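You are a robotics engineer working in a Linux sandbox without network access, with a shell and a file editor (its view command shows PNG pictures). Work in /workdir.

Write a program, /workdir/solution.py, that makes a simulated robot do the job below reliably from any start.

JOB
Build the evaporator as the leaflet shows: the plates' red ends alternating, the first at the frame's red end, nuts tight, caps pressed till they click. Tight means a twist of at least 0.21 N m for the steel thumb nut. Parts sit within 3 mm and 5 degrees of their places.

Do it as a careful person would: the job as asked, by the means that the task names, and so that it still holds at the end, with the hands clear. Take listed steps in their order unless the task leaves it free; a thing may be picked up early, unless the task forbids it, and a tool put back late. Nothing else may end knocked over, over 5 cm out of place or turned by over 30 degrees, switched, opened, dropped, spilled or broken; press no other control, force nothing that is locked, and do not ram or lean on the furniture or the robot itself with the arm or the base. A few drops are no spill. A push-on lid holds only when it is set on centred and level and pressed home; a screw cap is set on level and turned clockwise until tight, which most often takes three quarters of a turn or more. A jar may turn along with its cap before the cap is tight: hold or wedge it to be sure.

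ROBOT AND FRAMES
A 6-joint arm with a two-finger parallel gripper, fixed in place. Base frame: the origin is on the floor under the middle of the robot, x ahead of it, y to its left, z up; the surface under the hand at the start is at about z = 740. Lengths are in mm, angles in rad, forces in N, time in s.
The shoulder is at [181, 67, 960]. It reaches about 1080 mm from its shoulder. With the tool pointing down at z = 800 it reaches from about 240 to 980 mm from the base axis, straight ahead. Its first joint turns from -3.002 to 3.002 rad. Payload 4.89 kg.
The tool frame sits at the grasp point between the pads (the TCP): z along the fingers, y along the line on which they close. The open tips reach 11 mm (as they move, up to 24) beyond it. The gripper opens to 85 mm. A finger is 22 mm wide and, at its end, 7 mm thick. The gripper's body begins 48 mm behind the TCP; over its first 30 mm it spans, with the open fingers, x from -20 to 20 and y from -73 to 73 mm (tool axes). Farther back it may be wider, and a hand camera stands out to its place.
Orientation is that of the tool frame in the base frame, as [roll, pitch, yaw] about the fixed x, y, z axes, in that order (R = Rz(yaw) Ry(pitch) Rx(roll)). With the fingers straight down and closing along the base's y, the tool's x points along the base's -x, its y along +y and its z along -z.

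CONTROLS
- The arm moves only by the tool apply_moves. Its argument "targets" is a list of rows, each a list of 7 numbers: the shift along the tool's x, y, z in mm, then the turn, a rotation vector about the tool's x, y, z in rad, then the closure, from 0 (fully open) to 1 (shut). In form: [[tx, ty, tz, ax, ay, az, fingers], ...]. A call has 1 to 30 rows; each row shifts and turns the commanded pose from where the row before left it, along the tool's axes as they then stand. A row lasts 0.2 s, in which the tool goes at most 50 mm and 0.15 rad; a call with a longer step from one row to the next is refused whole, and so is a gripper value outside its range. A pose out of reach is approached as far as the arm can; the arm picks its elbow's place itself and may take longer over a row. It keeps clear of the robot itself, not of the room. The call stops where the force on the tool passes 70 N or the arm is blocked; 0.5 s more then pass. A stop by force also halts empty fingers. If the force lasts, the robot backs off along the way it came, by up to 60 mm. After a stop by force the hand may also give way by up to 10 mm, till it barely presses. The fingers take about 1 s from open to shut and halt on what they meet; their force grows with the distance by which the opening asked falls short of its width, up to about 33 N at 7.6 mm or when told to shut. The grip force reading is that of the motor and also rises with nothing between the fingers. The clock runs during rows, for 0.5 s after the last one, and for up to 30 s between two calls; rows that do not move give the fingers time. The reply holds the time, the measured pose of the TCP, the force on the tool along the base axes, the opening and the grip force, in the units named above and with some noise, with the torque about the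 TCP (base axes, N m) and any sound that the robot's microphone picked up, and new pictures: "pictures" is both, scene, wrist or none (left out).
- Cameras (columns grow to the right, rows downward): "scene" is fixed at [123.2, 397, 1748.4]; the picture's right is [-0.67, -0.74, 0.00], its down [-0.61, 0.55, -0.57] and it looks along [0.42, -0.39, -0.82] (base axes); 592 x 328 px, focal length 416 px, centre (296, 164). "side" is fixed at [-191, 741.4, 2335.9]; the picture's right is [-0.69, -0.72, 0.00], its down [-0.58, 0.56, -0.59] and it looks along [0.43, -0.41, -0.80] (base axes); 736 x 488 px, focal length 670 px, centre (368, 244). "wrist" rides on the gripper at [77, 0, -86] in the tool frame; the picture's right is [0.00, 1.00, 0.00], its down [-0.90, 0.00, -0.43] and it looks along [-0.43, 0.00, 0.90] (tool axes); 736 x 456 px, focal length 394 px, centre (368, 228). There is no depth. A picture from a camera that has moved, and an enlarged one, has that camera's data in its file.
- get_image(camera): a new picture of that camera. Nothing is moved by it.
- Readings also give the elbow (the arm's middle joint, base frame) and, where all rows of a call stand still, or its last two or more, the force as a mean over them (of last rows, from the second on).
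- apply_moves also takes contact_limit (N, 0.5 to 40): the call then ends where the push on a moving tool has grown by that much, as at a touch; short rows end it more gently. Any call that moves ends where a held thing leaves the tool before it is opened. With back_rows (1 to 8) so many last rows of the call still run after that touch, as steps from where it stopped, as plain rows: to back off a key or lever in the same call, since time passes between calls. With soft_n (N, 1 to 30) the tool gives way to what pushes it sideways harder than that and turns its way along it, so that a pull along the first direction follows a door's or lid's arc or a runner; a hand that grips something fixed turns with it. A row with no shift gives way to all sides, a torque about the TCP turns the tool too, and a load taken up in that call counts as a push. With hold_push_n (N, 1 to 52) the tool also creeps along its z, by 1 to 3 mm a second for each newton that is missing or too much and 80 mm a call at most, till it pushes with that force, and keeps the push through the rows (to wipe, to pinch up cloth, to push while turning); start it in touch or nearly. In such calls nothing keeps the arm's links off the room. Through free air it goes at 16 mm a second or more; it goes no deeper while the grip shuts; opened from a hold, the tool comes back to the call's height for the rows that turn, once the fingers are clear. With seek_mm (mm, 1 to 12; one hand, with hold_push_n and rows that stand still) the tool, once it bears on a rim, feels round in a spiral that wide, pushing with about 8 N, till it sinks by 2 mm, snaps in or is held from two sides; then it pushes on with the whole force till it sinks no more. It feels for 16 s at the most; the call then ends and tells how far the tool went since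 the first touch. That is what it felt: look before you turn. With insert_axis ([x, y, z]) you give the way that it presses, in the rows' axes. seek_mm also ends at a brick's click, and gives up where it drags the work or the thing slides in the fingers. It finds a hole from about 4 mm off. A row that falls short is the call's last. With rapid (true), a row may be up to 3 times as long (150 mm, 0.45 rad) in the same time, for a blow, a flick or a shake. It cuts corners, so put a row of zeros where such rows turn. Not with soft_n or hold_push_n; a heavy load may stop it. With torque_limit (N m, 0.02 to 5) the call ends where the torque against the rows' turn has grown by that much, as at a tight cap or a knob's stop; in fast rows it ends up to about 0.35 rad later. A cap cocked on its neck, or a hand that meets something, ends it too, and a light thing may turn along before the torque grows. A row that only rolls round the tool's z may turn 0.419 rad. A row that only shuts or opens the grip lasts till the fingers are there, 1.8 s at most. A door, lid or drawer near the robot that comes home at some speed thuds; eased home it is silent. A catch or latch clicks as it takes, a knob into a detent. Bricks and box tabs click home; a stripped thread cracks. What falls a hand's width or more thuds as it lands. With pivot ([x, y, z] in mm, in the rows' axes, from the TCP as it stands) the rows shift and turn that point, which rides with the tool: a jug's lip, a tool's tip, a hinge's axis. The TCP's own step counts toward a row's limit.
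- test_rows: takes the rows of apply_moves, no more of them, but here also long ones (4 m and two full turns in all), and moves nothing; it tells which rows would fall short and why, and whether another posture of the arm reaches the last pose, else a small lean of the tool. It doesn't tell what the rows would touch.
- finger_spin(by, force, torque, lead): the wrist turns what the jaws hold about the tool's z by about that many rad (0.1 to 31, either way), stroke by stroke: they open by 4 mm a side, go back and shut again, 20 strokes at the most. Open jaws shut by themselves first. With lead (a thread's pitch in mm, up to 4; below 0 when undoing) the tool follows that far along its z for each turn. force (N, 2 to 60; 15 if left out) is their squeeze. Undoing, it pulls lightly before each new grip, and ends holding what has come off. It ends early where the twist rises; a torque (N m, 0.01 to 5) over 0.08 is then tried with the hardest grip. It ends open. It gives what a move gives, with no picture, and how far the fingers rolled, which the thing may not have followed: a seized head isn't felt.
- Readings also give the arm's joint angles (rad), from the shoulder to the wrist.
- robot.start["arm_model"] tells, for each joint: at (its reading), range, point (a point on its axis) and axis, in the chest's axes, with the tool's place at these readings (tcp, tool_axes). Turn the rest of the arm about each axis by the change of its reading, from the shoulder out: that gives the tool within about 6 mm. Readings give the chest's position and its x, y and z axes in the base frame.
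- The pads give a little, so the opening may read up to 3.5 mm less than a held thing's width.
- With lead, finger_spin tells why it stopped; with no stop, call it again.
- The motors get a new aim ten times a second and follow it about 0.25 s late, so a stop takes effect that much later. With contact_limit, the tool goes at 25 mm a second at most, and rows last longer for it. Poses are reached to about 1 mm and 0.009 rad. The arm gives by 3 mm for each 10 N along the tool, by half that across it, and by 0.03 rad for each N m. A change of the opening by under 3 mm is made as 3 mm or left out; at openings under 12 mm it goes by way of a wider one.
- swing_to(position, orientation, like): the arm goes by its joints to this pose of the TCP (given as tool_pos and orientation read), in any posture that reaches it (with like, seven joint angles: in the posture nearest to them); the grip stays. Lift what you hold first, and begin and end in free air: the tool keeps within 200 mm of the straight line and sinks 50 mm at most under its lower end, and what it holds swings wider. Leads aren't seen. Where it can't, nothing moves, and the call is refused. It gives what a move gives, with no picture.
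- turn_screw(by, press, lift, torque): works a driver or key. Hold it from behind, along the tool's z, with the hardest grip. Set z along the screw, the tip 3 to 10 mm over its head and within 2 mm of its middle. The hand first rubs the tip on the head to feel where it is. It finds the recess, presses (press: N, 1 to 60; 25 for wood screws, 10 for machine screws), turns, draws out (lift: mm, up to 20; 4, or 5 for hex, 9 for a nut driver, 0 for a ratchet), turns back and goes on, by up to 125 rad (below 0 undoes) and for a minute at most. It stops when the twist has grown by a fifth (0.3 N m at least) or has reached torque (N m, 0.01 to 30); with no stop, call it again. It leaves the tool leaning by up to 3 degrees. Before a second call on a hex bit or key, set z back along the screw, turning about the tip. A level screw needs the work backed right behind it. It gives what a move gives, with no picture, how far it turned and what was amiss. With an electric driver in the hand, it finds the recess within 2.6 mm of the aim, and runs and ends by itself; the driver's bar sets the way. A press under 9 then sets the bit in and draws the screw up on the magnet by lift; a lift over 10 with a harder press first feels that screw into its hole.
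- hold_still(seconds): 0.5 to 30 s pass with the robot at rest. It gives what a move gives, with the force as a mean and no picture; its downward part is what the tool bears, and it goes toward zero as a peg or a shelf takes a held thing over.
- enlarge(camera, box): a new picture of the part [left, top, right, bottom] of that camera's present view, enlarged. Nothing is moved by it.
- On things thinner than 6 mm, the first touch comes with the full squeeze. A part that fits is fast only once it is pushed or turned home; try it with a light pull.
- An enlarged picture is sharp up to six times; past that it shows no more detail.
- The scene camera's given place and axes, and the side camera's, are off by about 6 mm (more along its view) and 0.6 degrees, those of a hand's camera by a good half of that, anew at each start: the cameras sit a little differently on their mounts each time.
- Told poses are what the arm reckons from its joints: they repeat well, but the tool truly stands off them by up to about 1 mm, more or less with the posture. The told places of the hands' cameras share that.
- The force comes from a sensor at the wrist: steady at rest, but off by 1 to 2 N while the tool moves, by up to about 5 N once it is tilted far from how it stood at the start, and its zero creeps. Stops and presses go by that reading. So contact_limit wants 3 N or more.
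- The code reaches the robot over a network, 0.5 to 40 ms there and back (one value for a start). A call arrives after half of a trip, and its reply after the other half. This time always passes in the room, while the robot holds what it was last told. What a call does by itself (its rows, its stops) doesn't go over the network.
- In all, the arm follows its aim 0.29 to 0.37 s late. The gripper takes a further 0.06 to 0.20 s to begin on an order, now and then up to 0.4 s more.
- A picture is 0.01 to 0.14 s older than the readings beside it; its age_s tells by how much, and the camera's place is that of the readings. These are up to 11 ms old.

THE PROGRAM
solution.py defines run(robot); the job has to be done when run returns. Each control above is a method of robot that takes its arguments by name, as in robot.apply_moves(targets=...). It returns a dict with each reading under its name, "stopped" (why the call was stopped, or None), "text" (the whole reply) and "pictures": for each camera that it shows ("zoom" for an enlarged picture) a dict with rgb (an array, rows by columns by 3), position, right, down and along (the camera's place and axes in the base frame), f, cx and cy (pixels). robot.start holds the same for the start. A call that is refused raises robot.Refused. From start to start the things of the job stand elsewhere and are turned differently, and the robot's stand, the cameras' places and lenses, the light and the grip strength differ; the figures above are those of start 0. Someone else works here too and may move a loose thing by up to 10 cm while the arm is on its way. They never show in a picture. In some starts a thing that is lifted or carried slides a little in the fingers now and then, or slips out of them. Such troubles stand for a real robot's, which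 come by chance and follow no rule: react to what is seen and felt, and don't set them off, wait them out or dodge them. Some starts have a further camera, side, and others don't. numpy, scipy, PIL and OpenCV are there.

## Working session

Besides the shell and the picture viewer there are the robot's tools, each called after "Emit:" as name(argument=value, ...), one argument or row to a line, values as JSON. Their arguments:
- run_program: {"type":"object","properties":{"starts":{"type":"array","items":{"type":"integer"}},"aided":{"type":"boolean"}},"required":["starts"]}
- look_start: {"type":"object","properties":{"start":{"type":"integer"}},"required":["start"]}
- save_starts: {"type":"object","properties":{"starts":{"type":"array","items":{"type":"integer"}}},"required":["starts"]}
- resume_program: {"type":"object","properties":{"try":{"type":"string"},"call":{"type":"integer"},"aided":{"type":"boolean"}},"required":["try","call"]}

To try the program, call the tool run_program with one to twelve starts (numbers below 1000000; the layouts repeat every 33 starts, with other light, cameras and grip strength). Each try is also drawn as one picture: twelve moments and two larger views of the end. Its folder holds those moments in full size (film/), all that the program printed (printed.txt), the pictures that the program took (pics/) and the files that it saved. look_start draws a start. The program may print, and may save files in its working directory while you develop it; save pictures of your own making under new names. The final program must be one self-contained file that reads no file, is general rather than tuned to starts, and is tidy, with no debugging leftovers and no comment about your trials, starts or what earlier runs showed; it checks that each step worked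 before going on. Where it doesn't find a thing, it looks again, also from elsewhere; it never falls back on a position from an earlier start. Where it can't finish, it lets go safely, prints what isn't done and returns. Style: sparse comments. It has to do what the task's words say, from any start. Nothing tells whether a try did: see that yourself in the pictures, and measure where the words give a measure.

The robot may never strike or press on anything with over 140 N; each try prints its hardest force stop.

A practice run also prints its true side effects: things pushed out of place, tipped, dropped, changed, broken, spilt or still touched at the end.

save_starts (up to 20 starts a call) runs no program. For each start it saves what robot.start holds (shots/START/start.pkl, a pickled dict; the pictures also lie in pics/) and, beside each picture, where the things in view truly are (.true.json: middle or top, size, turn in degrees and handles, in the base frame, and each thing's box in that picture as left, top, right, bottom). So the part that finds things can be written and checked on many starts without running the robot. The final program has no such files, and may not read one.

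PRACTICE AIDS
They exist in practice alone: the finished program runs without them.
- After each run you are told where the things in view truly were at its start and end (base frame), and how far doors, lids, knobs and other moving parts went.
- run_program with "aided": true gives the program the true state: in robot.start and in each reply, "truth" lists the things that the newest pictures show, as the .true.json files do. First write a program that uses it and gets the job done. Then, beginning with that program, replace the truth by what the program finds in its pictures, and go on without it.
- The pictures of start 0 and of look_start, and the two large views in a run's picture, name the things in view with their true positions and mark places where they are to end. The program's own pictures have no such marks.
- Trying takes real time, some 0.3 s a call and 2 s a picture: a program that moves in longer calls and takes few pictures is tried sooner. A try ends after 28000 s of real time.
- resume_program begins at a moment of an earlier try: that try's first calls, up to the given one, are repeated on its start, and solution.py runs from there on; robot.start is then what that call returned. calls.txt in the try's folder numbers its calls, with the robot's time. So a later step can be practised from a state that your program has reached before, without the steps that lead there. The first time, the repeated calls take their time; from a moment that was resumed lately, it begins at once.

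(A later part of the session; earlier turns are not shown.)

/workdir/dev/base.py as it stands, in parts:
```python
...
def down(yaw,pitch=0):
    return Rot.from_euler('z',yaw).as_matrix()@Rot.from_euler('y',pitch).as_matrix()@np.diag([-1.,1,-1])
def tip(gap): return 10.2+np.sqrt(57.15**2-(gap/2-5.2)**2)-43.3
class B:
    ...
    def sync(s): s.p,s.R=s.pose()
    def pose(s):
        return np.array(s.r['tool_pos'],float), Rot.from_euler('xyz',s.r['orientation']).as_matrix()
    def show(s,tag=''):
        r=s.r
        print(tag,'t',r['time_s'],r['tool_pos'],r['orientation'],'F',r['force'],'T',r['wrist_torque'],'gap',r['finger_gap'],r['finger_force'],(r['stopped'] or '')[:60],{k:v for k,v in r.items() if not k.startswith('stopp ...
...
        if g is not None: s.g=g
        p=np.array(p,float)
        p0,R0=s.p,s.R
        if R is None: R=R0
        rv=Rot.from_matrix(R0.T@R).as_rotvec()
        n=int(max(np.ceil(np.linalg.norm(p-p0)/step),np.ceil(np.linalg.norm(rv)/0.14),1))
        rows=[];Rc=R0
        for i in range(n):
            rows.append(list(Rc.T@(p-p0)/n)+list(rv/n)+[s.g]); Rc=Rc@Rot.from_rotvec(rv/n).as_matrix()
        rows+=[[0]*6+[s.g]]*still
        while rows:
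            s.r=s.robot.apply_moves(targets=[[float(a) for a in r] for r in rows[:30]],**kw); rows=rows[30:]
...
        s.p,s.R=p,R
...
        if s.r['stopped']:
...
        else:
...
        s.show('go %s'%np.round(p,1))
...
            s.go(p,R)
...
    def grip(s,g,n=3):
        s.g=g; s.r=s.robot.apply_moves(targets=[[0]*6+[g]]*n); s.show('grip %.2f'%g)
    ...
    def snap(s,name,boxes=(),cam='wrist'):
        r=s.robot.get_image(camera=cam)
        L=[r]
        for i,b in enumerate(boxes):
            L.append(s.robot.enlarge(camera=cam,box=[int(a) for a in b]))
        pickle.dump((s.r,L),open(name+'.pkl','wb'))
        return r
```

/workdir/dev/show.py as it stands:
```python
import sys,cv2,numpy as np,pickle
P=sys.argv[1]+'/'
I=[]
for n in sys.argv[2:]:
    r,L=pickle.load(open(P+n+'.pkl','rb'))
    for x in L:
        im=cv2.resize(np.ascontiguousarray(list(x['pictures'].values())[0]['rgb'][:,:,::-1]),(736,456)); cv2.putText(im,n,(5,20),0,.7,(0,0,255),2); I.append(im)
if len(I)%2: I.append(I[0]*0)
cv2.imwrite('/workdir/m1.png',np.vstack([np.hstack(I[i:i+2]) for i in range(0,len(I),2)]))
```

```bash
cd /workdir && python3 - <<'E'
s=open('dev/base.py').read()
a=s.index("    def go(s"); b=s.index("    def grip(s")
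new='''    def go(s,p,R=None,g=None,step=45,still=1,fine=False,**kw):
        if g is not None: s.g=g
        p=np.array(p,float)
        p0,R0=s.p,s.R
        if R is None: R=R0
        rv=Rot.from_matrix(R0.T@R).as_rotvec()
        n=int(max(np.ceil(np.linalg.norm(p-p0)/step),np.ceil(np.linalg.norm(rv)/0.14),1))
        rows=[];Rc=R0
        for i in range(n):
            rows.append(list(Rc.T@(p-p0)/n)+list(rv/n)+[s.g]); Rc=Rc@Rot.from_rotvec(rv/n).as_matrix()
        rows+=[[0]*6+[s.g]]*still
        while rows:
            s.r=s.robot.apply_moves(targets=[[float(a) for a in r] for r in rows[:30]],**kw); rows=rows[30:]
            if s.r['stopped']: break
        s.p,s.R=p,R
        pm,Rm=s.pose()
        if s.r['stopped']:
            d=(p-p0)/np.linalg.norm(p-p0); s.p=p0+d*(d@(pm-p0))
        elif kw: pass
        else:
            s.p=s.p+0.5*(pm-s.p); s.R=Rot.from_rotvec(0.3*Rot.from_matrix(Rm@s.R.T).as_rotvec()).as_matrix()@s.R
        s.show('go %s'%np.round(p,1))
    def settle(s,p,R):
        for tol in (.3,.4,.5,.6,.7,.8):
            s.go(p,R)
            pm,Rm=s.pose(); w=Rot.from_matrix(Rm@R.T).as_rotvec()
            if np.linalg.norm((pm-p)[:2])<tol+.1 and abs(w[2])<.0052: break
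'''
s=s[:a]+new+s[b:]
s=s.replace("return 11+np","return 10.2+np").replace("r['stopped'],{k","(r['stopped'] or '')[:60],{k").replace("if k not in (","if not k.startswith('stopped') and k not in (")
open('dev/base.py','w').write(s)
E
cat > dev/e5.py <<'E'
def run(robot):
    b=B(robot)
    b.go([560,-93,950],down(0),g=0.18)
    F=np.array([672.39,-93.12,0]); fy=np.radians(-74.92)
    for k,(x,y,a) in enumerate([(465.2,155.05,-88.54),(548.2,155.0,-89),(631.2,155,-88.5),(714.2,155,-89),(446.2,-332,-95),(529.2,-337,-96),(612.2,-343,-95),(695.2,-348,-96)]):
        a=np.radians(a)
        b.go([x,y,900],down(a))
        b.snap(f'pre{k}')
        z=754-3+tip(56)
        b.go([x,y,z+20]); b.settle([x,y,z],down(a))
        b.grip(1.0,3)
        b.go([x,y,870],step=25)
        R=down(fy+np.pi*(k%2))
        b.go(F+[0,0,870],down(0 if k%2 else a))
        b.go(F+[0,0,870],R)
        b.settle(F+[0,0,842],R)
        b.snap(f'over{k}')
        b.go(F+[0,0,770],step=5,contact_limit=5)
        b.grip(0.18)
        b.go(F+[0,0,900],step=25)
        b.snap(f'after{k}')
        b.go(F+[0,0,900],down(0))
    a=np.radians(-85.93); P=np.array([475.23,-86,0])
    b.go(P+[0,0,880],down(a),g=0.6)
    b.snap('ppre')
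    b.go(P+[0,0,800]); b.settle(P+[0,0,748+tip(11)],down(a))
    b.grip(1.0,3)
    b.go(P+[0,0,880],step=20,still=3)
    b.snap('plift')
    b.go(F+[-140,-38,880],down(fy),step=25)
    b.snap('pside')
    b.go(F+[0,0,880],down(fy),step=25)
    b.settle(F+[0,0,858],down(fy))
    b.snap('pover')
    b.go(F+[0,0,815],step=5,contact_limit=6)
    b.grip(1.0,3)
    b.snap('pdown')
E
cat dev/base.py dev/e5.py > solution.py
```

```text
(no output)
```

Emit:
run_program(
  starts=[0],
)

```text
start 0: the program ran to its end; ended at 247 s after 162 calls; force stops 0; side effects: evap cover is still touched; picture: runs/007_start0/film.png
truly, at the start (base frame, mm): evaporator frame middle [672.0, -93.0, 780.0], turned -75.0 degrees; channel plate middle [465.0, 155.0, 756.0], turned -89.0 degrees; channel plate middle [446.0, -332.0, 756.0], turned -95.0 degrees; channel plate middle [548.0, 155.0, 756.0], turned -89.0 degrees; channel plate middle [529.0, -337.0, 756.0], turned -96.0 degrees; channel plate middle [631.0, 155.0, 756.0], turned -89.0 degrees; channel plate middle [612.0, -343.0, 756.0], turned -95.0 degrees; channel plate middle [714.0, 155.0, 756.0], turned -89.0 degrees; channel plate middle [695.0, -348.0, 756.0], turned -96.0 degrees; blue pressure plate middle [475.0, -86.0, 756.0], turned -86.0 degrees; steel thumb nut middle [544.0, 369.0, 748.0], turned -76.0 degrees; steel thumb nut middle [598.0, 291.0, 748.0], turned -84.0 degrees; steel thumb nut middle [643.0, 359.0, 748.0], turned -44.0 degrees; steel thumb nut middle [830.0, 405.0, 748.0], turned -66.0 degrees; yellow port cap middle [452.0, -581.0, 749.0], turned 139.0 degrees; yellow port cap middle [624.0, -499.0, 749.0], turned -95.0 degrees
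truly, at the end (base frame, mm): evaporator frame middle [672.0, -93.0, 780.0], turned -75.0 degrees; channel plate middle [673.0, -94.0, 766.0], turned -75.0 degrees; channel plate middle [672.0, -92.0, 782.0], turned -75.0 degrees; channel plate middle [672.0, -93.0, 770.0], turned 105.0 degrees; channel plate middle [673.0, -94.0, 786.0], turned 105.0 degrees; channel plate middle [673.0, -93.0, 774.0], turned -75.0 degrees; channel plate middle [673.0, -93.0, 790.0], turned -75.0 degrees; channel plate middle [673.0, -93.0, 778.0], turned 105.0 degrees; channel plate middle [672.0, -93.0, 794.0], turned 105.0 degrees; blue pressure plate middle [673.0, -93.0, 812.0], turned -75.0 degrees; steel thumb nut middle [544.0, 369.0, 748.0], turned -76.0 degrees; steel thumb nut middle [598.0, 291.0, 748.0], turned -84.0 degrees; steel thumb nut middle [643.0, 359.0, 748.0], turned -44.0 degrees; steel thumb nut middle [830.0, 405.0, 748.0], turned -66.0 degrees; yellow port cap middle [452.0, -581.0, 749.0], turned 139.0 degrees; yellow port cap middle [624.0, -499.0, 749.0], turned -95.0 degrees
.0] gap 56.0 32.6 stopped in row 9: the force on the tool changed by as much a {}
grip 0.18 t 219.7 [672.3, -93.1, 811.1] [3.141, 0.002, -1.309] F [0.1, 0.0, 0.9] T [0.0, 0.02, 0.02] gap 70.1 0.1  {'mean force': [0.07, -0.02, 0.87]}
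go [672.4 -93.1 900. ] t 221.3 [672.3, -93.1, 900.6] [3.141, 0.002, -1.309] F [0.1, 0.1, 0.6] T [-0.02, 0.02, 0.0] gap 70.1 0.0  {}
go [672.4 -93.1 900. ] t 225.0 [672.1, -92.9, 900.4] [-3.14, 0.002, -3.14] F [-0.2, 0.1, 0.2] T [-0.01, -0.03, 0.0] gap 70.1 0.0  {}
go [475.2 -86.  880. ] t 228.1 [475.6, -86.9, 880.1] [3.141, 0.004, 1.644] F [0.2, 0.0, 0.8] T [0.01, 0.02, 0.0] gap 33.9 0.1  {}
go [475.2 -86.  800. ] t 229.3 [475.4, -86.3, 800.1] [3.141, 0.004, 1.646] F [0.2, -0.2, 0.8] T [0.02, 0.03, 0.02] gap 33.9 0.1  {}
go [475.2 -86.  772. ] t 230.3 [475.2, -86.3, 772.3] [3.141, 0.004, 1.646] F [-0.2, 0.0, 0.0] T [0.0, -0.03, 0.01] gap 33.9 0.1  {}
grip 1.00 t 232.2 [475.0, -86.2, 772.3] [-3.14, 0.004, 1.646] F [-2.6, 1.3, 5.7] T [0.21, 0.03, 0.05] gap 12.0 32.6  {'mean force': [-0.8, 0.39, 0.75]}
go [475.2 -86.  880. ] t 234.6 [475.0, -86.2, 880.1] [3.141, 0.004, 1.646] F [-0.6, 0.6, -5.0] T [-0.09, -0.08, 0.0] gap 12.0 32.9  {'mean force': [-0.62, 0.14, -4.63]}
go [ 532.4 -131.1  880. ] t 236.1 [532.7, -131.8, 879.6] [3.138, -0.005, 1.831] F [0.2, -0.3, -4.4] T [0.04, 0.03, 0.01] gap 12.0 33.1  {}
go [672.4 -93.1 880. ] t 238.1 [673.3, -92.9, 879.5] [3.142, -0.005, 1.84] F [-0.7, 0.8, -4.8] T [-0.13, -0.1, 0.01] gap 12.0 32.8  {}
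go [672.4 -93.1 858. ] t 239.2 [671.8, -93.1, 858.2] [3.142, 0.0, 1.829] F [-0.3, -0.2, -4.6] T [0.01, -0.04, 0.0] gap 12.0 33.1  {}
go [672.4 -93.1 858. ] t 240.2 [671.9, -93.0, 858.4] [3.142, 0.0, 1.831] F [-0.4, -0.4, -4.4] T [0.04, -0.06, 0.01] gap 12.0 33.1  {}
go [672.4 -93.1 858. ] t 241.2 [672.7, -93.9, 857.8] [3.142, 0.0, 1.84] F [-0.4, 0.2, -4.6] T [-0.04, -0.06, 0.01] gap 12.0 32.8  {}
go [672.4 -93.1 858. ] t 242.3 [672.6, -92.3, 858.3] [3.142, 0.0, 1.84] F [0.0, 0.1, -4.8] T [-0.02, 0.0, 0.01] gap 12.0 32.8  {}
go [672.4 -93.1 858. ] t 243.3 [672.1, -92.9, 857.8] [-3.142, 0.0, 1.831] F [0.5, -0.7, -4.2] T [0.09, 0.06, 0.01] gap 12.0 32.6  {}
go [672.4 -93.1 815. ] t 245.6 [672.6, -93.3, 828.3] [-3.142, 0.002, 1.831] F [0.2, -0.2, -2.2] T [-0.07, 0.0, 0.03] gap 12.0 33.2 stopped in row 8: the force on the tool changed by as much a {}
grip 1.00 t 246.8 [672.6, -93.3, 828.3] [-3.142, 0.002, 1.831] F [0.1, 0.2, -2.3] T [-0.08, 0.02, 0.02] gap 12.0 32.6  {'mean force': [0.13, 0.03, -2.19]}
```

```bash
cd /workdir && grep -n "770\. \]" runs/007_start0/printed.txt | cut -c1-200; tail -3 runs/007_start0/calls.txt; cat > dev/e6.py <<'E'
def run(robot):
    b=B(robot,1.0)
    F=np.array([672.39,-93.12,0]); fy=np.radians(-74.92)
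    Rf=Rot.from_euler('z',fy).as_matrix()
    b.grip(0.6)
    b.go(F+[0,0,920],step=25)
    b.snap('cover')
    b.go(F+[0,0,920],down(0),g=0.45)
    b.go([600,369,900],down(0))
    b.go([600,359,800],down(0,-0.8))
    b.snap('nutobl',[(284,230,452,334)])
    b.go([598,291,900],down(0))
    b.go([598,291,820],down(0))
    b.snap('nutpre',[(300,170,436,254)])
    b.go([598.3,291,790]); b.settle([598.3,291,743+tip(27)],down(0))
    b.grip(1.0)
    b.go([598,291,880],step=25,still=3)
    b.snap('nuthand',[(268,230,468,354)])
    S=F+Rf@[-33,-46,0]
    b.go(S+[0,0,880])
    b.settle(S+[0,0,821+3+3+tip(27)],down(0))
    b.snap('nutover',[(268,230,468,354)])
    b.go(S+[0,0,830],step=3,contact_limit=5)
    b.grip(1.0)
    b.snap('nutdown',[(268,230,468,354)])
    for i in range(2):
        b.r=robot.finger_spin(by=12,lead=1.25,torque=0.3)
        print(b.r['text']); b.sync()
        b.snap(f'spin{i}',[(268,230,468,354)])
E
cat dev/base.py dev/e6.py > solution.py
```

```text
16:go [672.4 -93.1 770. ] t 25.8 [672.4, -93.2, 781.1] [-3.142, -0.003, 1.836] F [0.0, -0.3, 0.8] T [0.0, -0.01, 0.01] gap 56.0 31.8 stopped in row 15: the force on the tool changed by as much  {}
31:go [672.4 -93.1 770. ] t 55.6 [671.9, -93.1, 786.9] [-3.137, 0.002, -1.307] F [-0.6, -0.5, 0.8] T [0.02, -0.03, 0.17] gap 56.0 33.0 stopped in row 14: the force on the tool changed by as much  {}
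44:go [672.4 -93.1 770. ] t 80.4 [672.5, -93.3, 791.6] [3.138, 0.0, 1.833] F [-0.5, -0.6, 1.2] T [0.05, -0.02, 0.05] gap 56.0 32.0 stopped in row 13: the force on the tool changed by as much  {}
62:go [672.4 -93.1 770. ] t 113.1 [672.9, -93.6, 795.1] [-3.14, 0.001, -1.307] F [-0.3, 0.0, 0.4] T [-0.01, 0.0, -0.03] gap 56.0 32.5 stopped in row 12: the force on the tool changed by as much  {}
75:go [672.4 -93.1 770. ] t 138.3 [672.4, -92.9, 798.9] [3.141, -0.002, 1.833] F [-0.1, -0.1, 0.8] T [-0.02, -0.07, 0.03] gap 56.0 32.6 stopped in row 11: the force on the tool changed by as much  {}
90:go [672.4 -93.1 770. ] t 167.5 [672.4, -93.6, 803.0] [3.142, -0.002, -1.311] F [0.3, -0.1, 0.5] T [0.0, 0.02, 0.01] gap 56.0 32.7 stopped in row 10: the force on the tool changed by as much  {}
102:go [672.4 -93.1 770. ] t 190.5 [672.6, -93.3, 807.0] [-3.141, 0.0, 1.836] F [-0.3, -0.2, 1.0] T [0.03, -0.03, 0.01] gap 56.0 32.2 stopped in row 10: the force on the tool changed by as much  {}
116:go [672.4 -93.1 770. ] t 218.1 [672.3, -93.1, 811.0] [3.141, 0.002, -1.309] F [0.1, 0.1, 1.1] T [0.0, 0.03, 0.0] gap 56.0 32.6 stopped in row 9: the force on the tool changed by as much a {}
160 245.6 s apply_moves
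161 246.8 s apply_moves
162 246.8 s get_image
```

Emit:
resume_program(
  try="runs/007_start0",
  call=161,
)

```text
start 0: the program ran to its end; ended at 371 s after 35 calls; force stops 0; side effects: none; picture: runs/008_start0/film.png
truly, at the start (base frame, mm): evaporator frame middle [672.0, -93.0, 780.0], turned -75.0 degrees; channel plate middle [465.0, 155.0, 756.0], turned -89.0 degrees; channel plate middle [446.0, -332.0, 756.0], turned -95.0 degrees; channel plate middle [548.0, 155.0, 756.0], turned -89.0 degrees; channel plate middle [529.0, -337.0, 756.0], turned -96.0 degrees; channel plate middle [631.0, 155.0, 756.0], turned -89.0 degrees; channel plate middle [612.0, -343.0, 756.0], turned -95.0 degrees; channel plate middle [714.0, 155.0, 756.0], turned -89.0 degrees; channel plate middle [695.0, -348.0, 756.0], turned -96.0 degrees; blue pressure plate middle [475.0, -86.0, 756.0], turned -86.0 degrees; steel thumb nut middle [544.0, 369.0, 748.0], turned -76.0 degrees; steel thumb nut middle [598.0, 291.0, 748.0], turned -84.0 degrees; steel thumb nut middle [643.0, 359.0, 748.0], turned -44.0 degrees; steel thumb nut middle [830.0, 405.0, 748.0], turned -66.0 degrees; yellow port cap middle [452.0, -581.0, 749.0], turned 139.0 degrees; yellow port cap middle [624.0, -499.0, 749.0], turned -95.0 degrees
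truly, at the end (base frame, mm): evaporator frame middle [672.0, -93.0, 780.0], turned -75.0 degrees; channel plate middle [673.0, -94.0, 766.0], turned -75.0 degrees; channel plate middle [672.0, -92.0, 782.0], turned -75.0 degrees; channel plate middle [672.0, -93.0, 770.0], turned 105.0 degrees; channel plate middle [673.0, -94.0, 786.0], turned 105.0 degrees; channel plate middle [673.0, -93.0, 774.0], turned -75.0 degrees; channel plate middle [672.0, -93.0, 790.0], turned -75.0 degrees; channel plate middle [673.0, -93.0, 778.0], turned 105.0 degrees; channel plate middle [672.0, -93.0, 794.0], turned 105.0 degrees; blue pressure plate middle [673.0, -93.0, 812.0], turned -75.0 degrees; steel thumb nut middle [544.0, 369.0, 748.0], turned -76.0 degrees; steel thumb nut middle [619.0, -73.0, 811.0], turned -15.0 degrees; steel thumb nut middle [643.0, 359.0, 748.0], turned -44.0 degrees; steel thumb nut middle [830.0, 405.0, 748.0], turned -66.0 degrees; yellow port cap middle [452.0, -581.0, 749.0], turned 139.0 degrees; yellow port cap middle [624.0, -499.0, 749.0], turned -95.0 degrees
01] gap 46.4 0.0  {}
go [598.3 291.  790. ] t 262.4 [598.0, 291.0, 790.4] [-3.141, 0.0, -3.138] F [0.4, 0.2, 0.2] T [-0.04, 0.06, 0.01] gap 46.4 0.1  {}
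go [598.3 291.  766.4] t 263.4 [598.5, 291.3, 766.3] [3.141, 0.002, 3.136] F [-0.1, 0.2, 0.8] T [-0.04, -0.01, 0.02] gap 46.4 0.0  {}
go [598.3 291.  766.4] t 264.4 [598.5, 291.3, 766.4] [3.141, 0.002, 3.136] F [0.0, 0.2, 0.8] T [-0.05, 0.01, 0.02] gap 46.4 0.1  {}
go [598.3 291.  766.4] t 265.5 [598.5, 291.3, 766.4] [-3.141, 0.002, -3.138] F [-0.3, -0.2, 1.0] T [0.02, -0.04, 0.02] gap 46.4 0.1  {}
grip 1.00 t 267.3 [598.4, 290.9, 766.5] [-3.141, 0.002, -3.138] F [0.1, -0.8, 0.2] T [0.05, 0.01, 0.01] gap 27.5 32.8  {'mean force': [-0.07, -0.46, 0.63]}
go [598. 291. 880.] t 269.6 [597.8, 290.7, 880.0] [-3.141, 0.002, -3.138] F [-0.4, 0.1, -0.4] T [-0.01, -0.06, -0.01] gap 27.5 32.7  {'mean force': [-0.42, -0.15, -0.21]}
go [619.4 -73.2 880. ] t 272.2 [618.6, -74.1, 879.6] [-3.141, 0.002, -3.138] F [0.4, 0.9, 0.1] T [-0.14, 0.06, 0.0] gap 27.5 32.7  {}
go [619.4 -73.2 850.4] t 273.3 [618.9, -73.3, 850.0] [3.14, -0.002, 3.136] F [-0.3, 0.6, 0.4] T [-0.09, -0.05, 0.01] gap 27.5 32.5  {}
go [619.4 -73.2 850.4] t 274.3 [619.0, -73.3, 850.0] [3.14, -0.002, -3.138] F [-0.3, 0.1, 0.0] T [-0.04, -0.06, 0.01] gap 27.5 32.8  {}
go [619.4 -73.2 830. ] t 276.4 [619.1, -73.3, 834.3] [3.14, -0.002, -3.138] F [0.0, -0.1, 0.8] T [0.0, -0.03, 0.02] gap 27.5 32.4 stopped in row 8: the force on the tool changed by as much a {}
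grip 1.00 t 277.6 [619.1, -73.3, 834.3] [3.14, -0.002, -3.14] F [-0.1, 0.2, 0.4] T [-0.04, -0.04, -0.01] gap 27.5 32.9  {'mean force': [0.22, 0.16, 0.54]}
time_s: 319.7
tool_pos: [618.7, -73.2, 831.9]
orientation: [3.135, -0.008, 0.576]
force: [-0.5, 0.5, 1.1]
mean force: [-0.39, 0.33, 0.5]
wrist_torque: [-0.09, -0.08, 0.0]
finger_gap: 41.6
finger_force: 0.1
joint angles: [-0.372, 0.405, 0.0, 1.953, 2.368, 1.569, 2.196]
elbow: [219.1, -54.0, 1351.0]
chest position: [-0.0, 0.1, 959.9]
chest axes: [[1.0, 0.0, 0.0], [0.0, 1.0, 0.0], [0.0, 0.0, 1.0]]
fingers rolled: 12.008
strokes: 5
time_s: 370.6
tool_pos: [618.1, -73.4, 829.2]
orientation: [3.123, 0.0, 1.147]
force: [-0.1, 0.3, 0.6]
mean force: [-0.05, -0.01, 0.61]
wrist_torque: [-0.05, -0.03, 0.01]
finger_gap: 41.3
finger_force: 0.1
joint angles: [-0.372, 0.408, 0.0, 1.962, 2.388, 1.571, 1.623]
elbow: [219.9, -55.0, 1349.9]
chest position: [-0.0, 0.1, 959.9]
chest axes: [[1.0, 0.0, 0.0], [0.0, 1.0, 0.0], [0.0, 0.0, 1.0]]
fingers rolled: 12.008
strokes: 5
```

```bash
cd /workdir && python3 dev/show.py runs/008_start0 cover nutobl nutpre nuthand && cp m1.png m2.png && python3 dev/show.py runs/008_start0 nutover nutdown spin0 spin1; tail -12 runs/008_start0/calls.txt
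```

```text
185 274.3 s get_image
186 274.3 s enlarge
187 276.4 s apply_moves
188 277.6 s apply_moves
189 277.6 s get_image
190 277.7 s enlarge
191 319.7 s finger_spin
192 319.7 s get_image
193 319.8 s enlarge
194 370.6 s finger_spin
195 370.6 s get_image
196 370.6 s enlarge
```

View /workdir/m2.png

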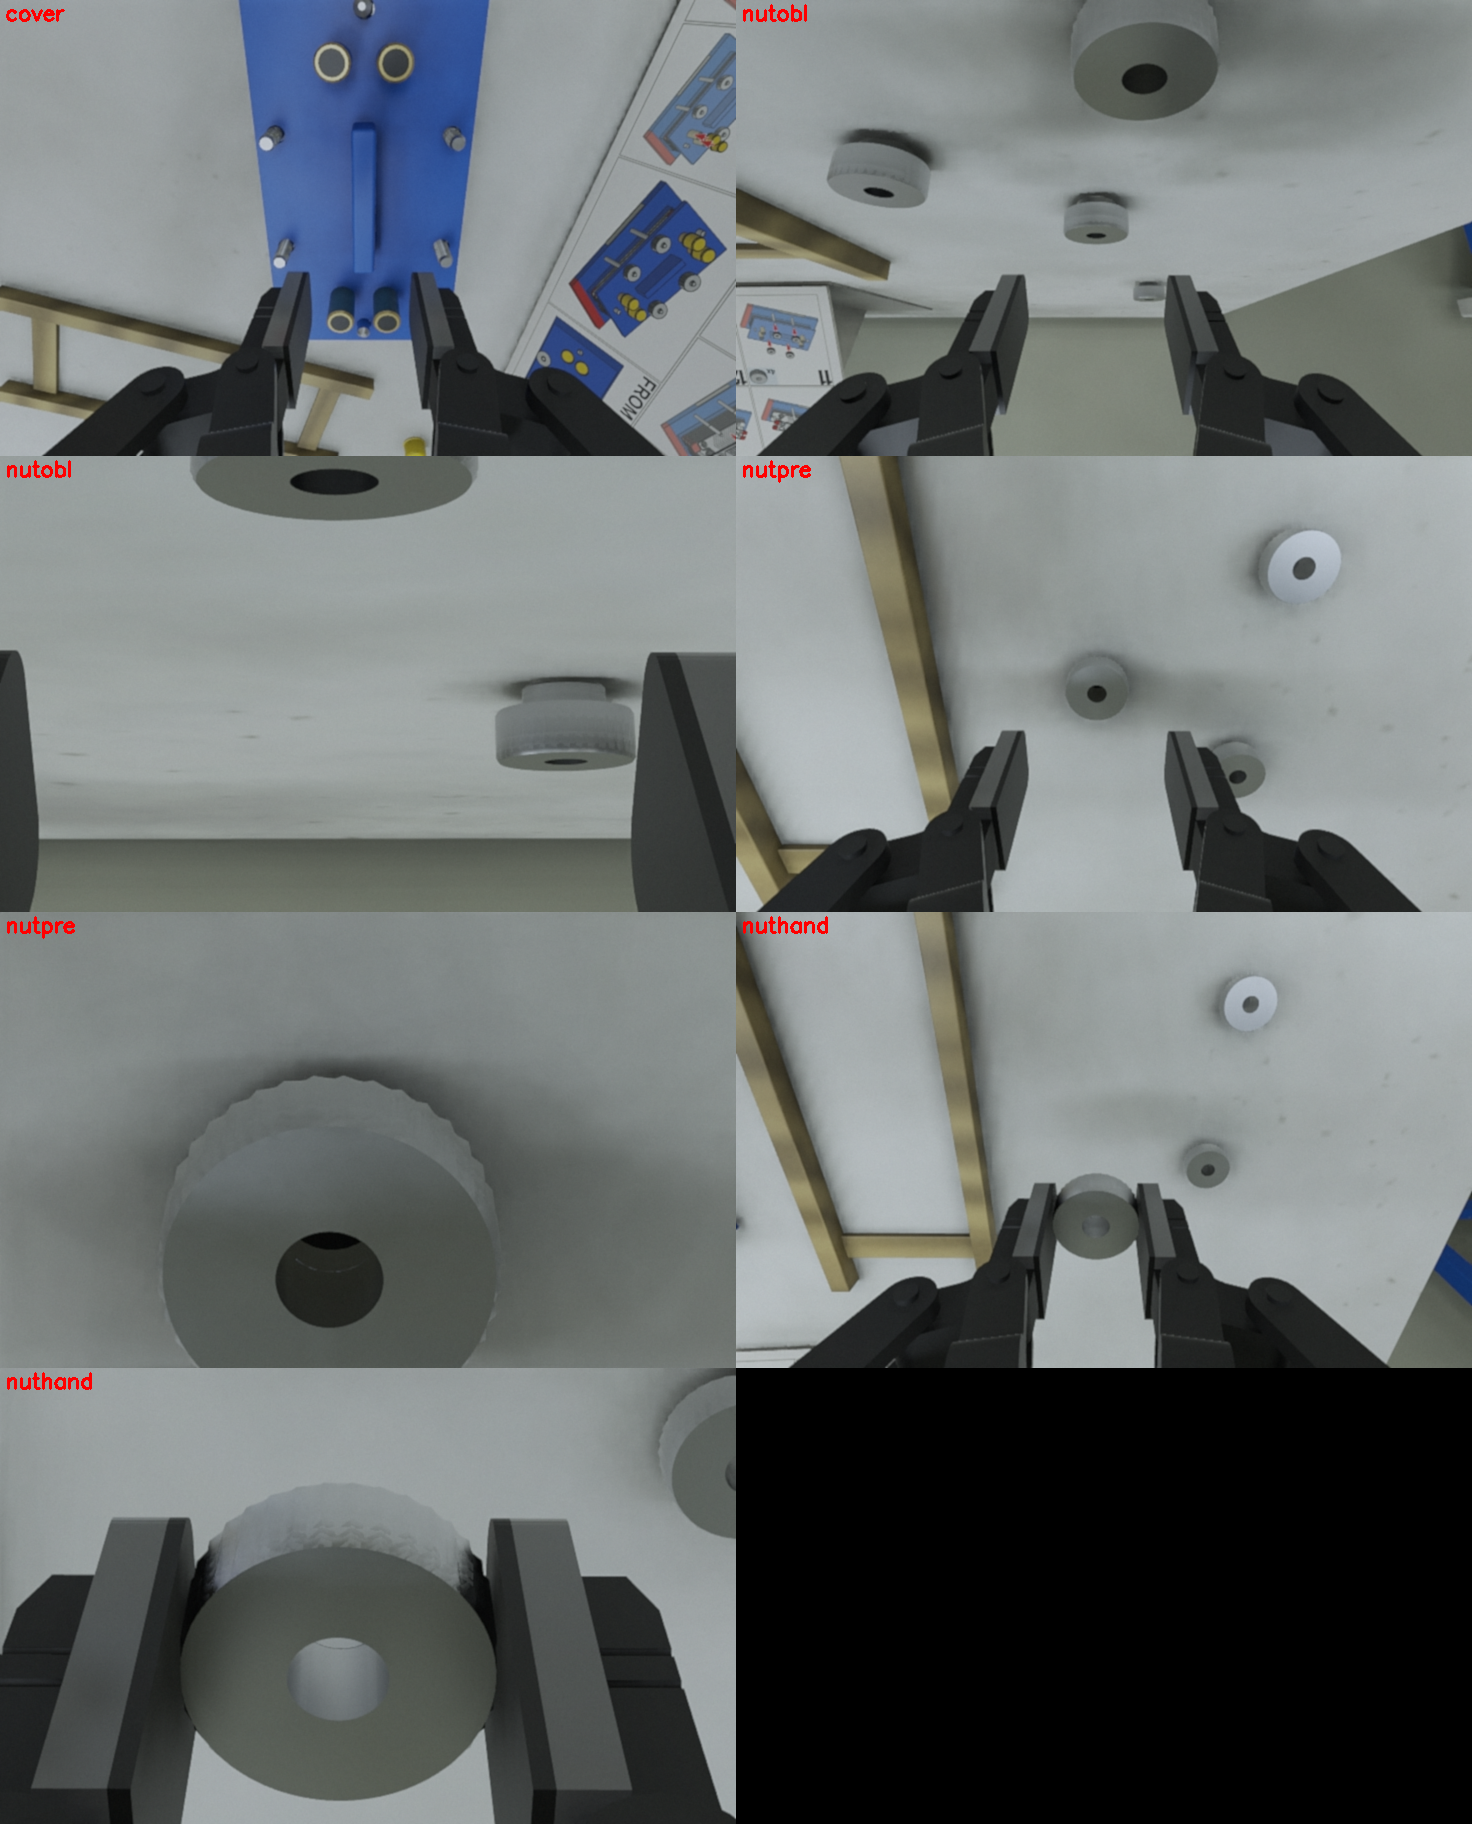

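View /workdir/m1.png

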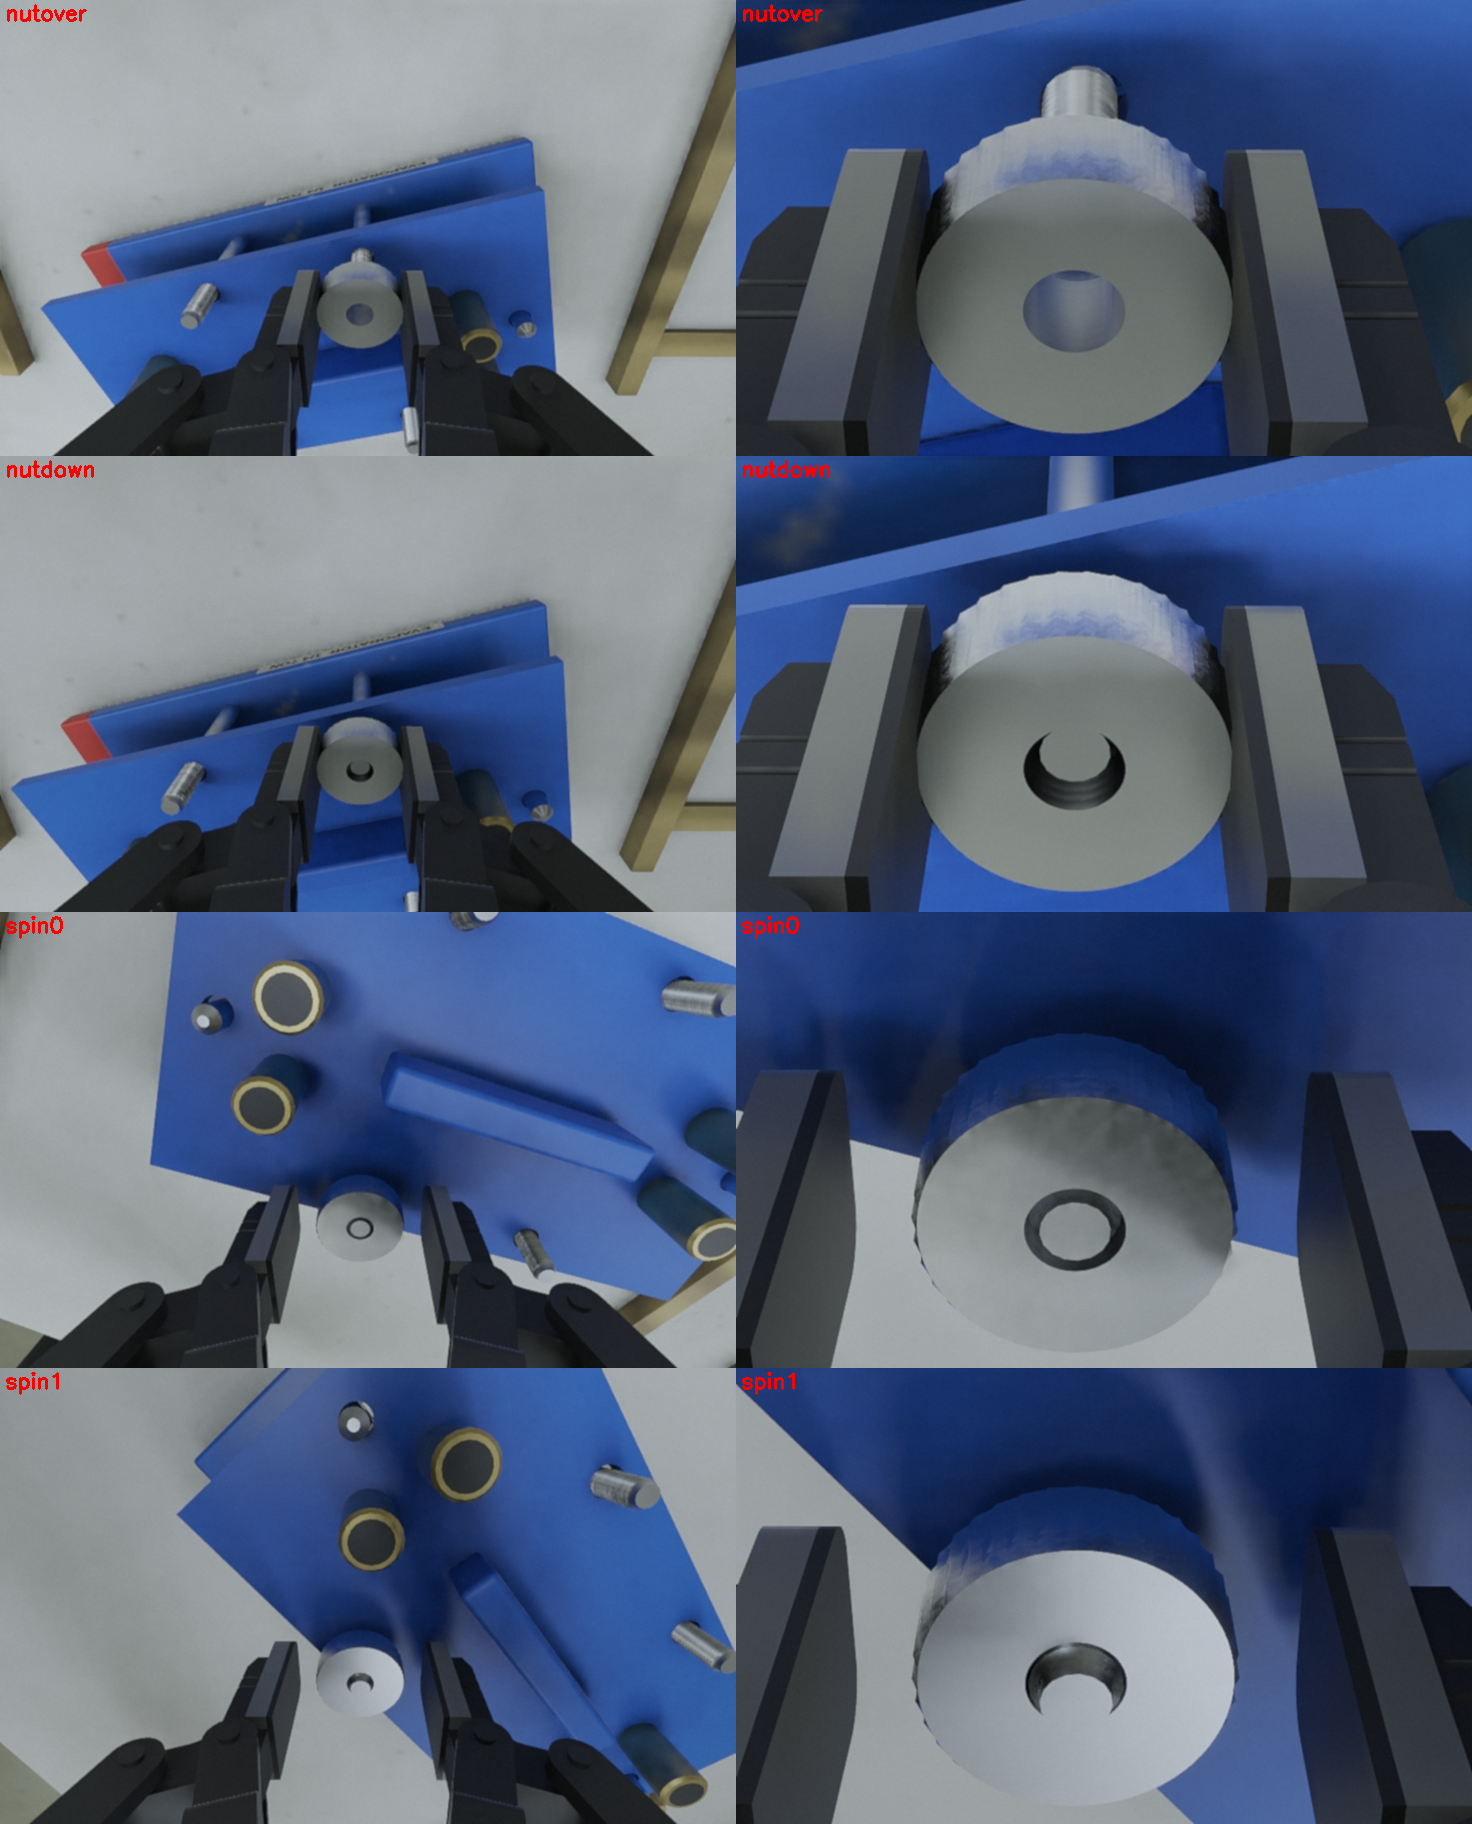

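```bash
cd /workdir && cat > dev/e7.py <<'E'
import time
def run(robot):
    b=B(robot,0.51)
    F=np.array([672.39,-93.12,0]); fy=np.radians(-74.92)
    Rf=Rot.from_euler('z',fy).as_matrix()
    t=time.time()
    b.r=robot.finger_spin(by=15,lead=1.25,torque=0.3)
    print(b.r['text'],time.time()-t); b.sync()
    b.snap('spin2',[(268,230,468,354)])
    b.grip(1.0)
    for i in range(6):
        b.rows([[0,0,0,0,0,0.03,1],[0]*6+[1]],torque_limit=0.35)
    b.sync()
    b.grip(0.5)
    b.go(b.p+[0,0,70],step=25)
    b.go(b.p,down(0))
    b.go([452,-581,900],down(0))
    b.go([452,-581,820],down(0))
    b.snap('cappre',[(284,160,452,290)])
    b.go([452.2,-581,790]); b.settle([452.2,-581,749+tip(21)],down(0))
    b.grip(1.0)
    b.go([452,-581,880],step=25,still=3)
    b.snap('caphand',[(268,230,468,354)])
    S=F+Rf@[69,-13.5,0]
    R=down(0.26)
    b.go(S+[0,0,890],R)
    b.settle(S+[0,0,828+3+9+tip(21)],R)
    b.snap('capover',[(268,230,468,354)])
    b.go(S+[0,0,835],step=3,contact_limit=5)
    b.grip(1.0)
    b.snap('capdown',[(268,230,468,354)])
    for i in range(8):
        b.rows([[0,0,1.5,0,0,0,1],[0]*6+[1],[0]*6+[1]])
    b.snap('cappush',[(268,230,468,354)])
    print(time.time()-t)
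E
cat dev/base.py dev/e7.py > solution.py
```

```text
(no output)
```

Emit:
resume_program(
  try="runs/008_start0",
  call=194,
)

```text
start 0: the program ran to its end; ended at 477 s after 43 calls; force stops 0; side effects: evap cap0 is still touched; picture: runs/009_start0/film.png
truly, at the start (base frame, mm): evaporator frame middle [672.0, -93.0, 780.0], turned -75.0 degrees; channel plate middle [465.0, 155.0, 756.0], turned -89.0 degrees; channel plate middle [446.0, -332.0, 756.0], turned -95.0 degrees; channel plate middle [548.0, 155.0, 756.0], turned -89.0 degrees; channel plate middle [529.0, -337.0, 756.0], turned -96.0 degrees; channel plate middle [631.0, 155.0, 756.0], turned -89.0 degrees; channel plate middle [612.0, -343.0, 756.0], turned -95.0 degrees; channel plate middle [714.0, 155.0, 756.0], turned -89.0 degrees; channel plate middle [695.0, -348.0, 756.0], turned -96.0 degrees; blue pressure plate middle [475.0, -86.0, 756.0], turned -86.0 degrees; steel thumb nut middle [544.0, 369.0, 748.0], turned -76.0 degrees; steel thumb nut middle [598.0, 291.0, 748.0], turned -84.0 degrees; steel thumb nut middle [643.0, 359.0, 748.0], turned -44.0 degrees; steel thumb nut middle [830.0, 405.0, 748.0], turned -66.0 degrees; yellow port cap middle [452.0, -581.0, 749.0], turned 139.0 degrees; yellow port cap middle [624.0, -499.0, 749.0], turned -95.0 degrees
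truly, at the end (base frame, mm): evaporator frame middle [672.0, -93.0, 780.0], turned -75.0 degrees; blue pressure plate middle [671.0, -94.0, 814.0], turned -75.0 degrees; steel thumb nut middle [544.0, 369.0, 748.0], turned -76.0 degrees; steel thumb nut middle [619.0, -73.0, 808.0], turned -156.0 degrees; steel thumb nut middle [643.0, 359.0, 748.0], turned -44.0 degrees; steel thumb nut middle [830.0, 405.0, 748.0], turned -66.0 degrees; yellow port cap middle [676.0, -164.0, 824.0], turned 153.0 degrees; yellow port cap middle [799.0, -367.0, 749.0], turned -31.0 degrees; plate rest middle [571.0, -340.0, 747.0], turned -94.0 degrees; evaporator leaflet middle [929.0, -75.0, 873.0], turned -86.0 degrees; plate rest middle [590.0, 155.0, 747.0], turned -90.0 degrees
-0.02, 0.02] gap 42.9 0.1  {}
grip 1.00 t 455.9 [452.2, -580.9, 772.3] [3.138, 0.0, -3.14] F [-0.4, 0.1, 1.3] T [-0.03, -0.06, 0.02] gap 21.6 32.9  {'mean force': [-0.08, 0.07, 0.87]}
go [ 452. -581.  880.] t 458.1 [452.3, -581.1, 880.1] [3.138, 0.0, -3.14] F [-1.0, -1.0, 0.3] T [0.13, -0.15, 0.0] gap 21.6 33.1  {'mean force': [-0.59, -0.24, 0.61]}
go [ 677.3 -163.3  890. ] t 461.2 [677.5, -162.1, 889.5] [-3.14, 0.002, -2.884] F [-0.1, -0.5, 0.5] T [0.05, -0.03, 0.0] gap 21.6 32.6  {}
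go [ 677.3 -163.3  863.8] t 462.2 [677.7, -163.4, 863.2] [-3.14, 0.0, -2.884] F [-0.6, 0.1, 0.6] T [-0.02, -0.09, 0.02] gap 21.6 32.8  {}
go [ 677.3 -163.3  863.8] t 463.3 [677.8, -163.5, 863.4] [-3.14, 0.0, -2.884] F [-0.4, -0.4, 0.6] T [0.03, -0.07, 0.01] gap 21.6 32.2  {}
go [ 677.3 -163.3  863.8] t 464.3 [677.0, -163.0, 864.1] [-3.14, 0.0, -2.884] F [-0.3, 0.0, 0.0] T [-0.02, -0.04, 0.0] gap 21.6 32.9  {}
go [ 677.3 -163.3  835. ] t 465.9 [676.5, -163.9, 858.2] [-3.138, -0.002, -2.883] F [-0.9, -1.1, 1.4] T [0.03, 0.09, 0.0] gap 21.6 32.8 stopped in row 5: the force on the tool changed by as much a {}
grip 1.00 t 467.1 [676.5, -163.9, 858.5] [-3.138, 0.0, -2.883] F [-0.1, -1.1, 1.4] T [0.09, 0.07, 0.0] gap 21.6 33.3  {'mean force': [-0.86, -1.06, 1.54]}
rows t 468.4 [676.3, -163.8, 856.4] [-3.138, -0.002, -2.883] F [-1.1, -1.0, 1.2] T [-0.01, 0.09, -0.01] gap 21.6 32.8  {'mean force': [-1.05, -0.79, 1.52]}
rows t 469.6 [676.3, -163.6, 855.7] [-3.138, -0.003, -2.883] F [-2.0, -1.9, 1.8] T [-0.03, 0.15, 0.0] gap 21.6 33.0  {'mean force': [-2.2, -1.95, 2.06]}
rows t 470.8 [676.3, -163.8, 853.8] [-3.138, -0.002, -2.883] F [-1.3, -1.1, 1.0] T [-0.01, 0.05, 0.0] gap 21.6 32.7  {'mean force': [-1.3, -1.04, 1.5]}
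rows t 472.1 [676.4, -163.5, 852.9] [-3.138, -0.003, -2.883] F [-2.5, -2.1, 1.6] T [-0.04, 0.06, 0.0] gap 21.6 32.8  {'mean force': [-2.07, -2.1, 2.0]}
rows t 473.3 [676.3, -163.8, 851.0] [-3.138, 0.0, -2.883] F [-0.8, -1.2, 1.3] T [-0.01, 0.07, 0.01] gap 21.6 32.7  {'mean force': [-0.89, -1.26, 1.79]}
rows t 474.5 [676.1, -163.8, 849.5] [-3.138, -0.002, -2.883] F [-2.1, -2.4, 1.8] T [-0.05, 0.03, 0.02] gap 21.6 33.4  {'mean force': [-1.97, -2.14, 2.6]}
rows t 475.8 [676.4, -163.7, 848.4] [-3.137, -0.002, -2.883] F [-1.8, -2.5, 2.8] T [-0.06, 0.06, 0.01] gap 21.6 32.8  {'mean force': [-2.1, -2.32, 3.37]}
rows t 477.0 [676.3, -163.6, 847.7] [-3.138, 0.0, -2.883] F [-2.3, -2.4, 4.6] T [-0.04, 0.05, 0.01] gap 21.6 33.2  {'mean force': [-2.43, -2.2, 4.66]}
73.21482443809509
```

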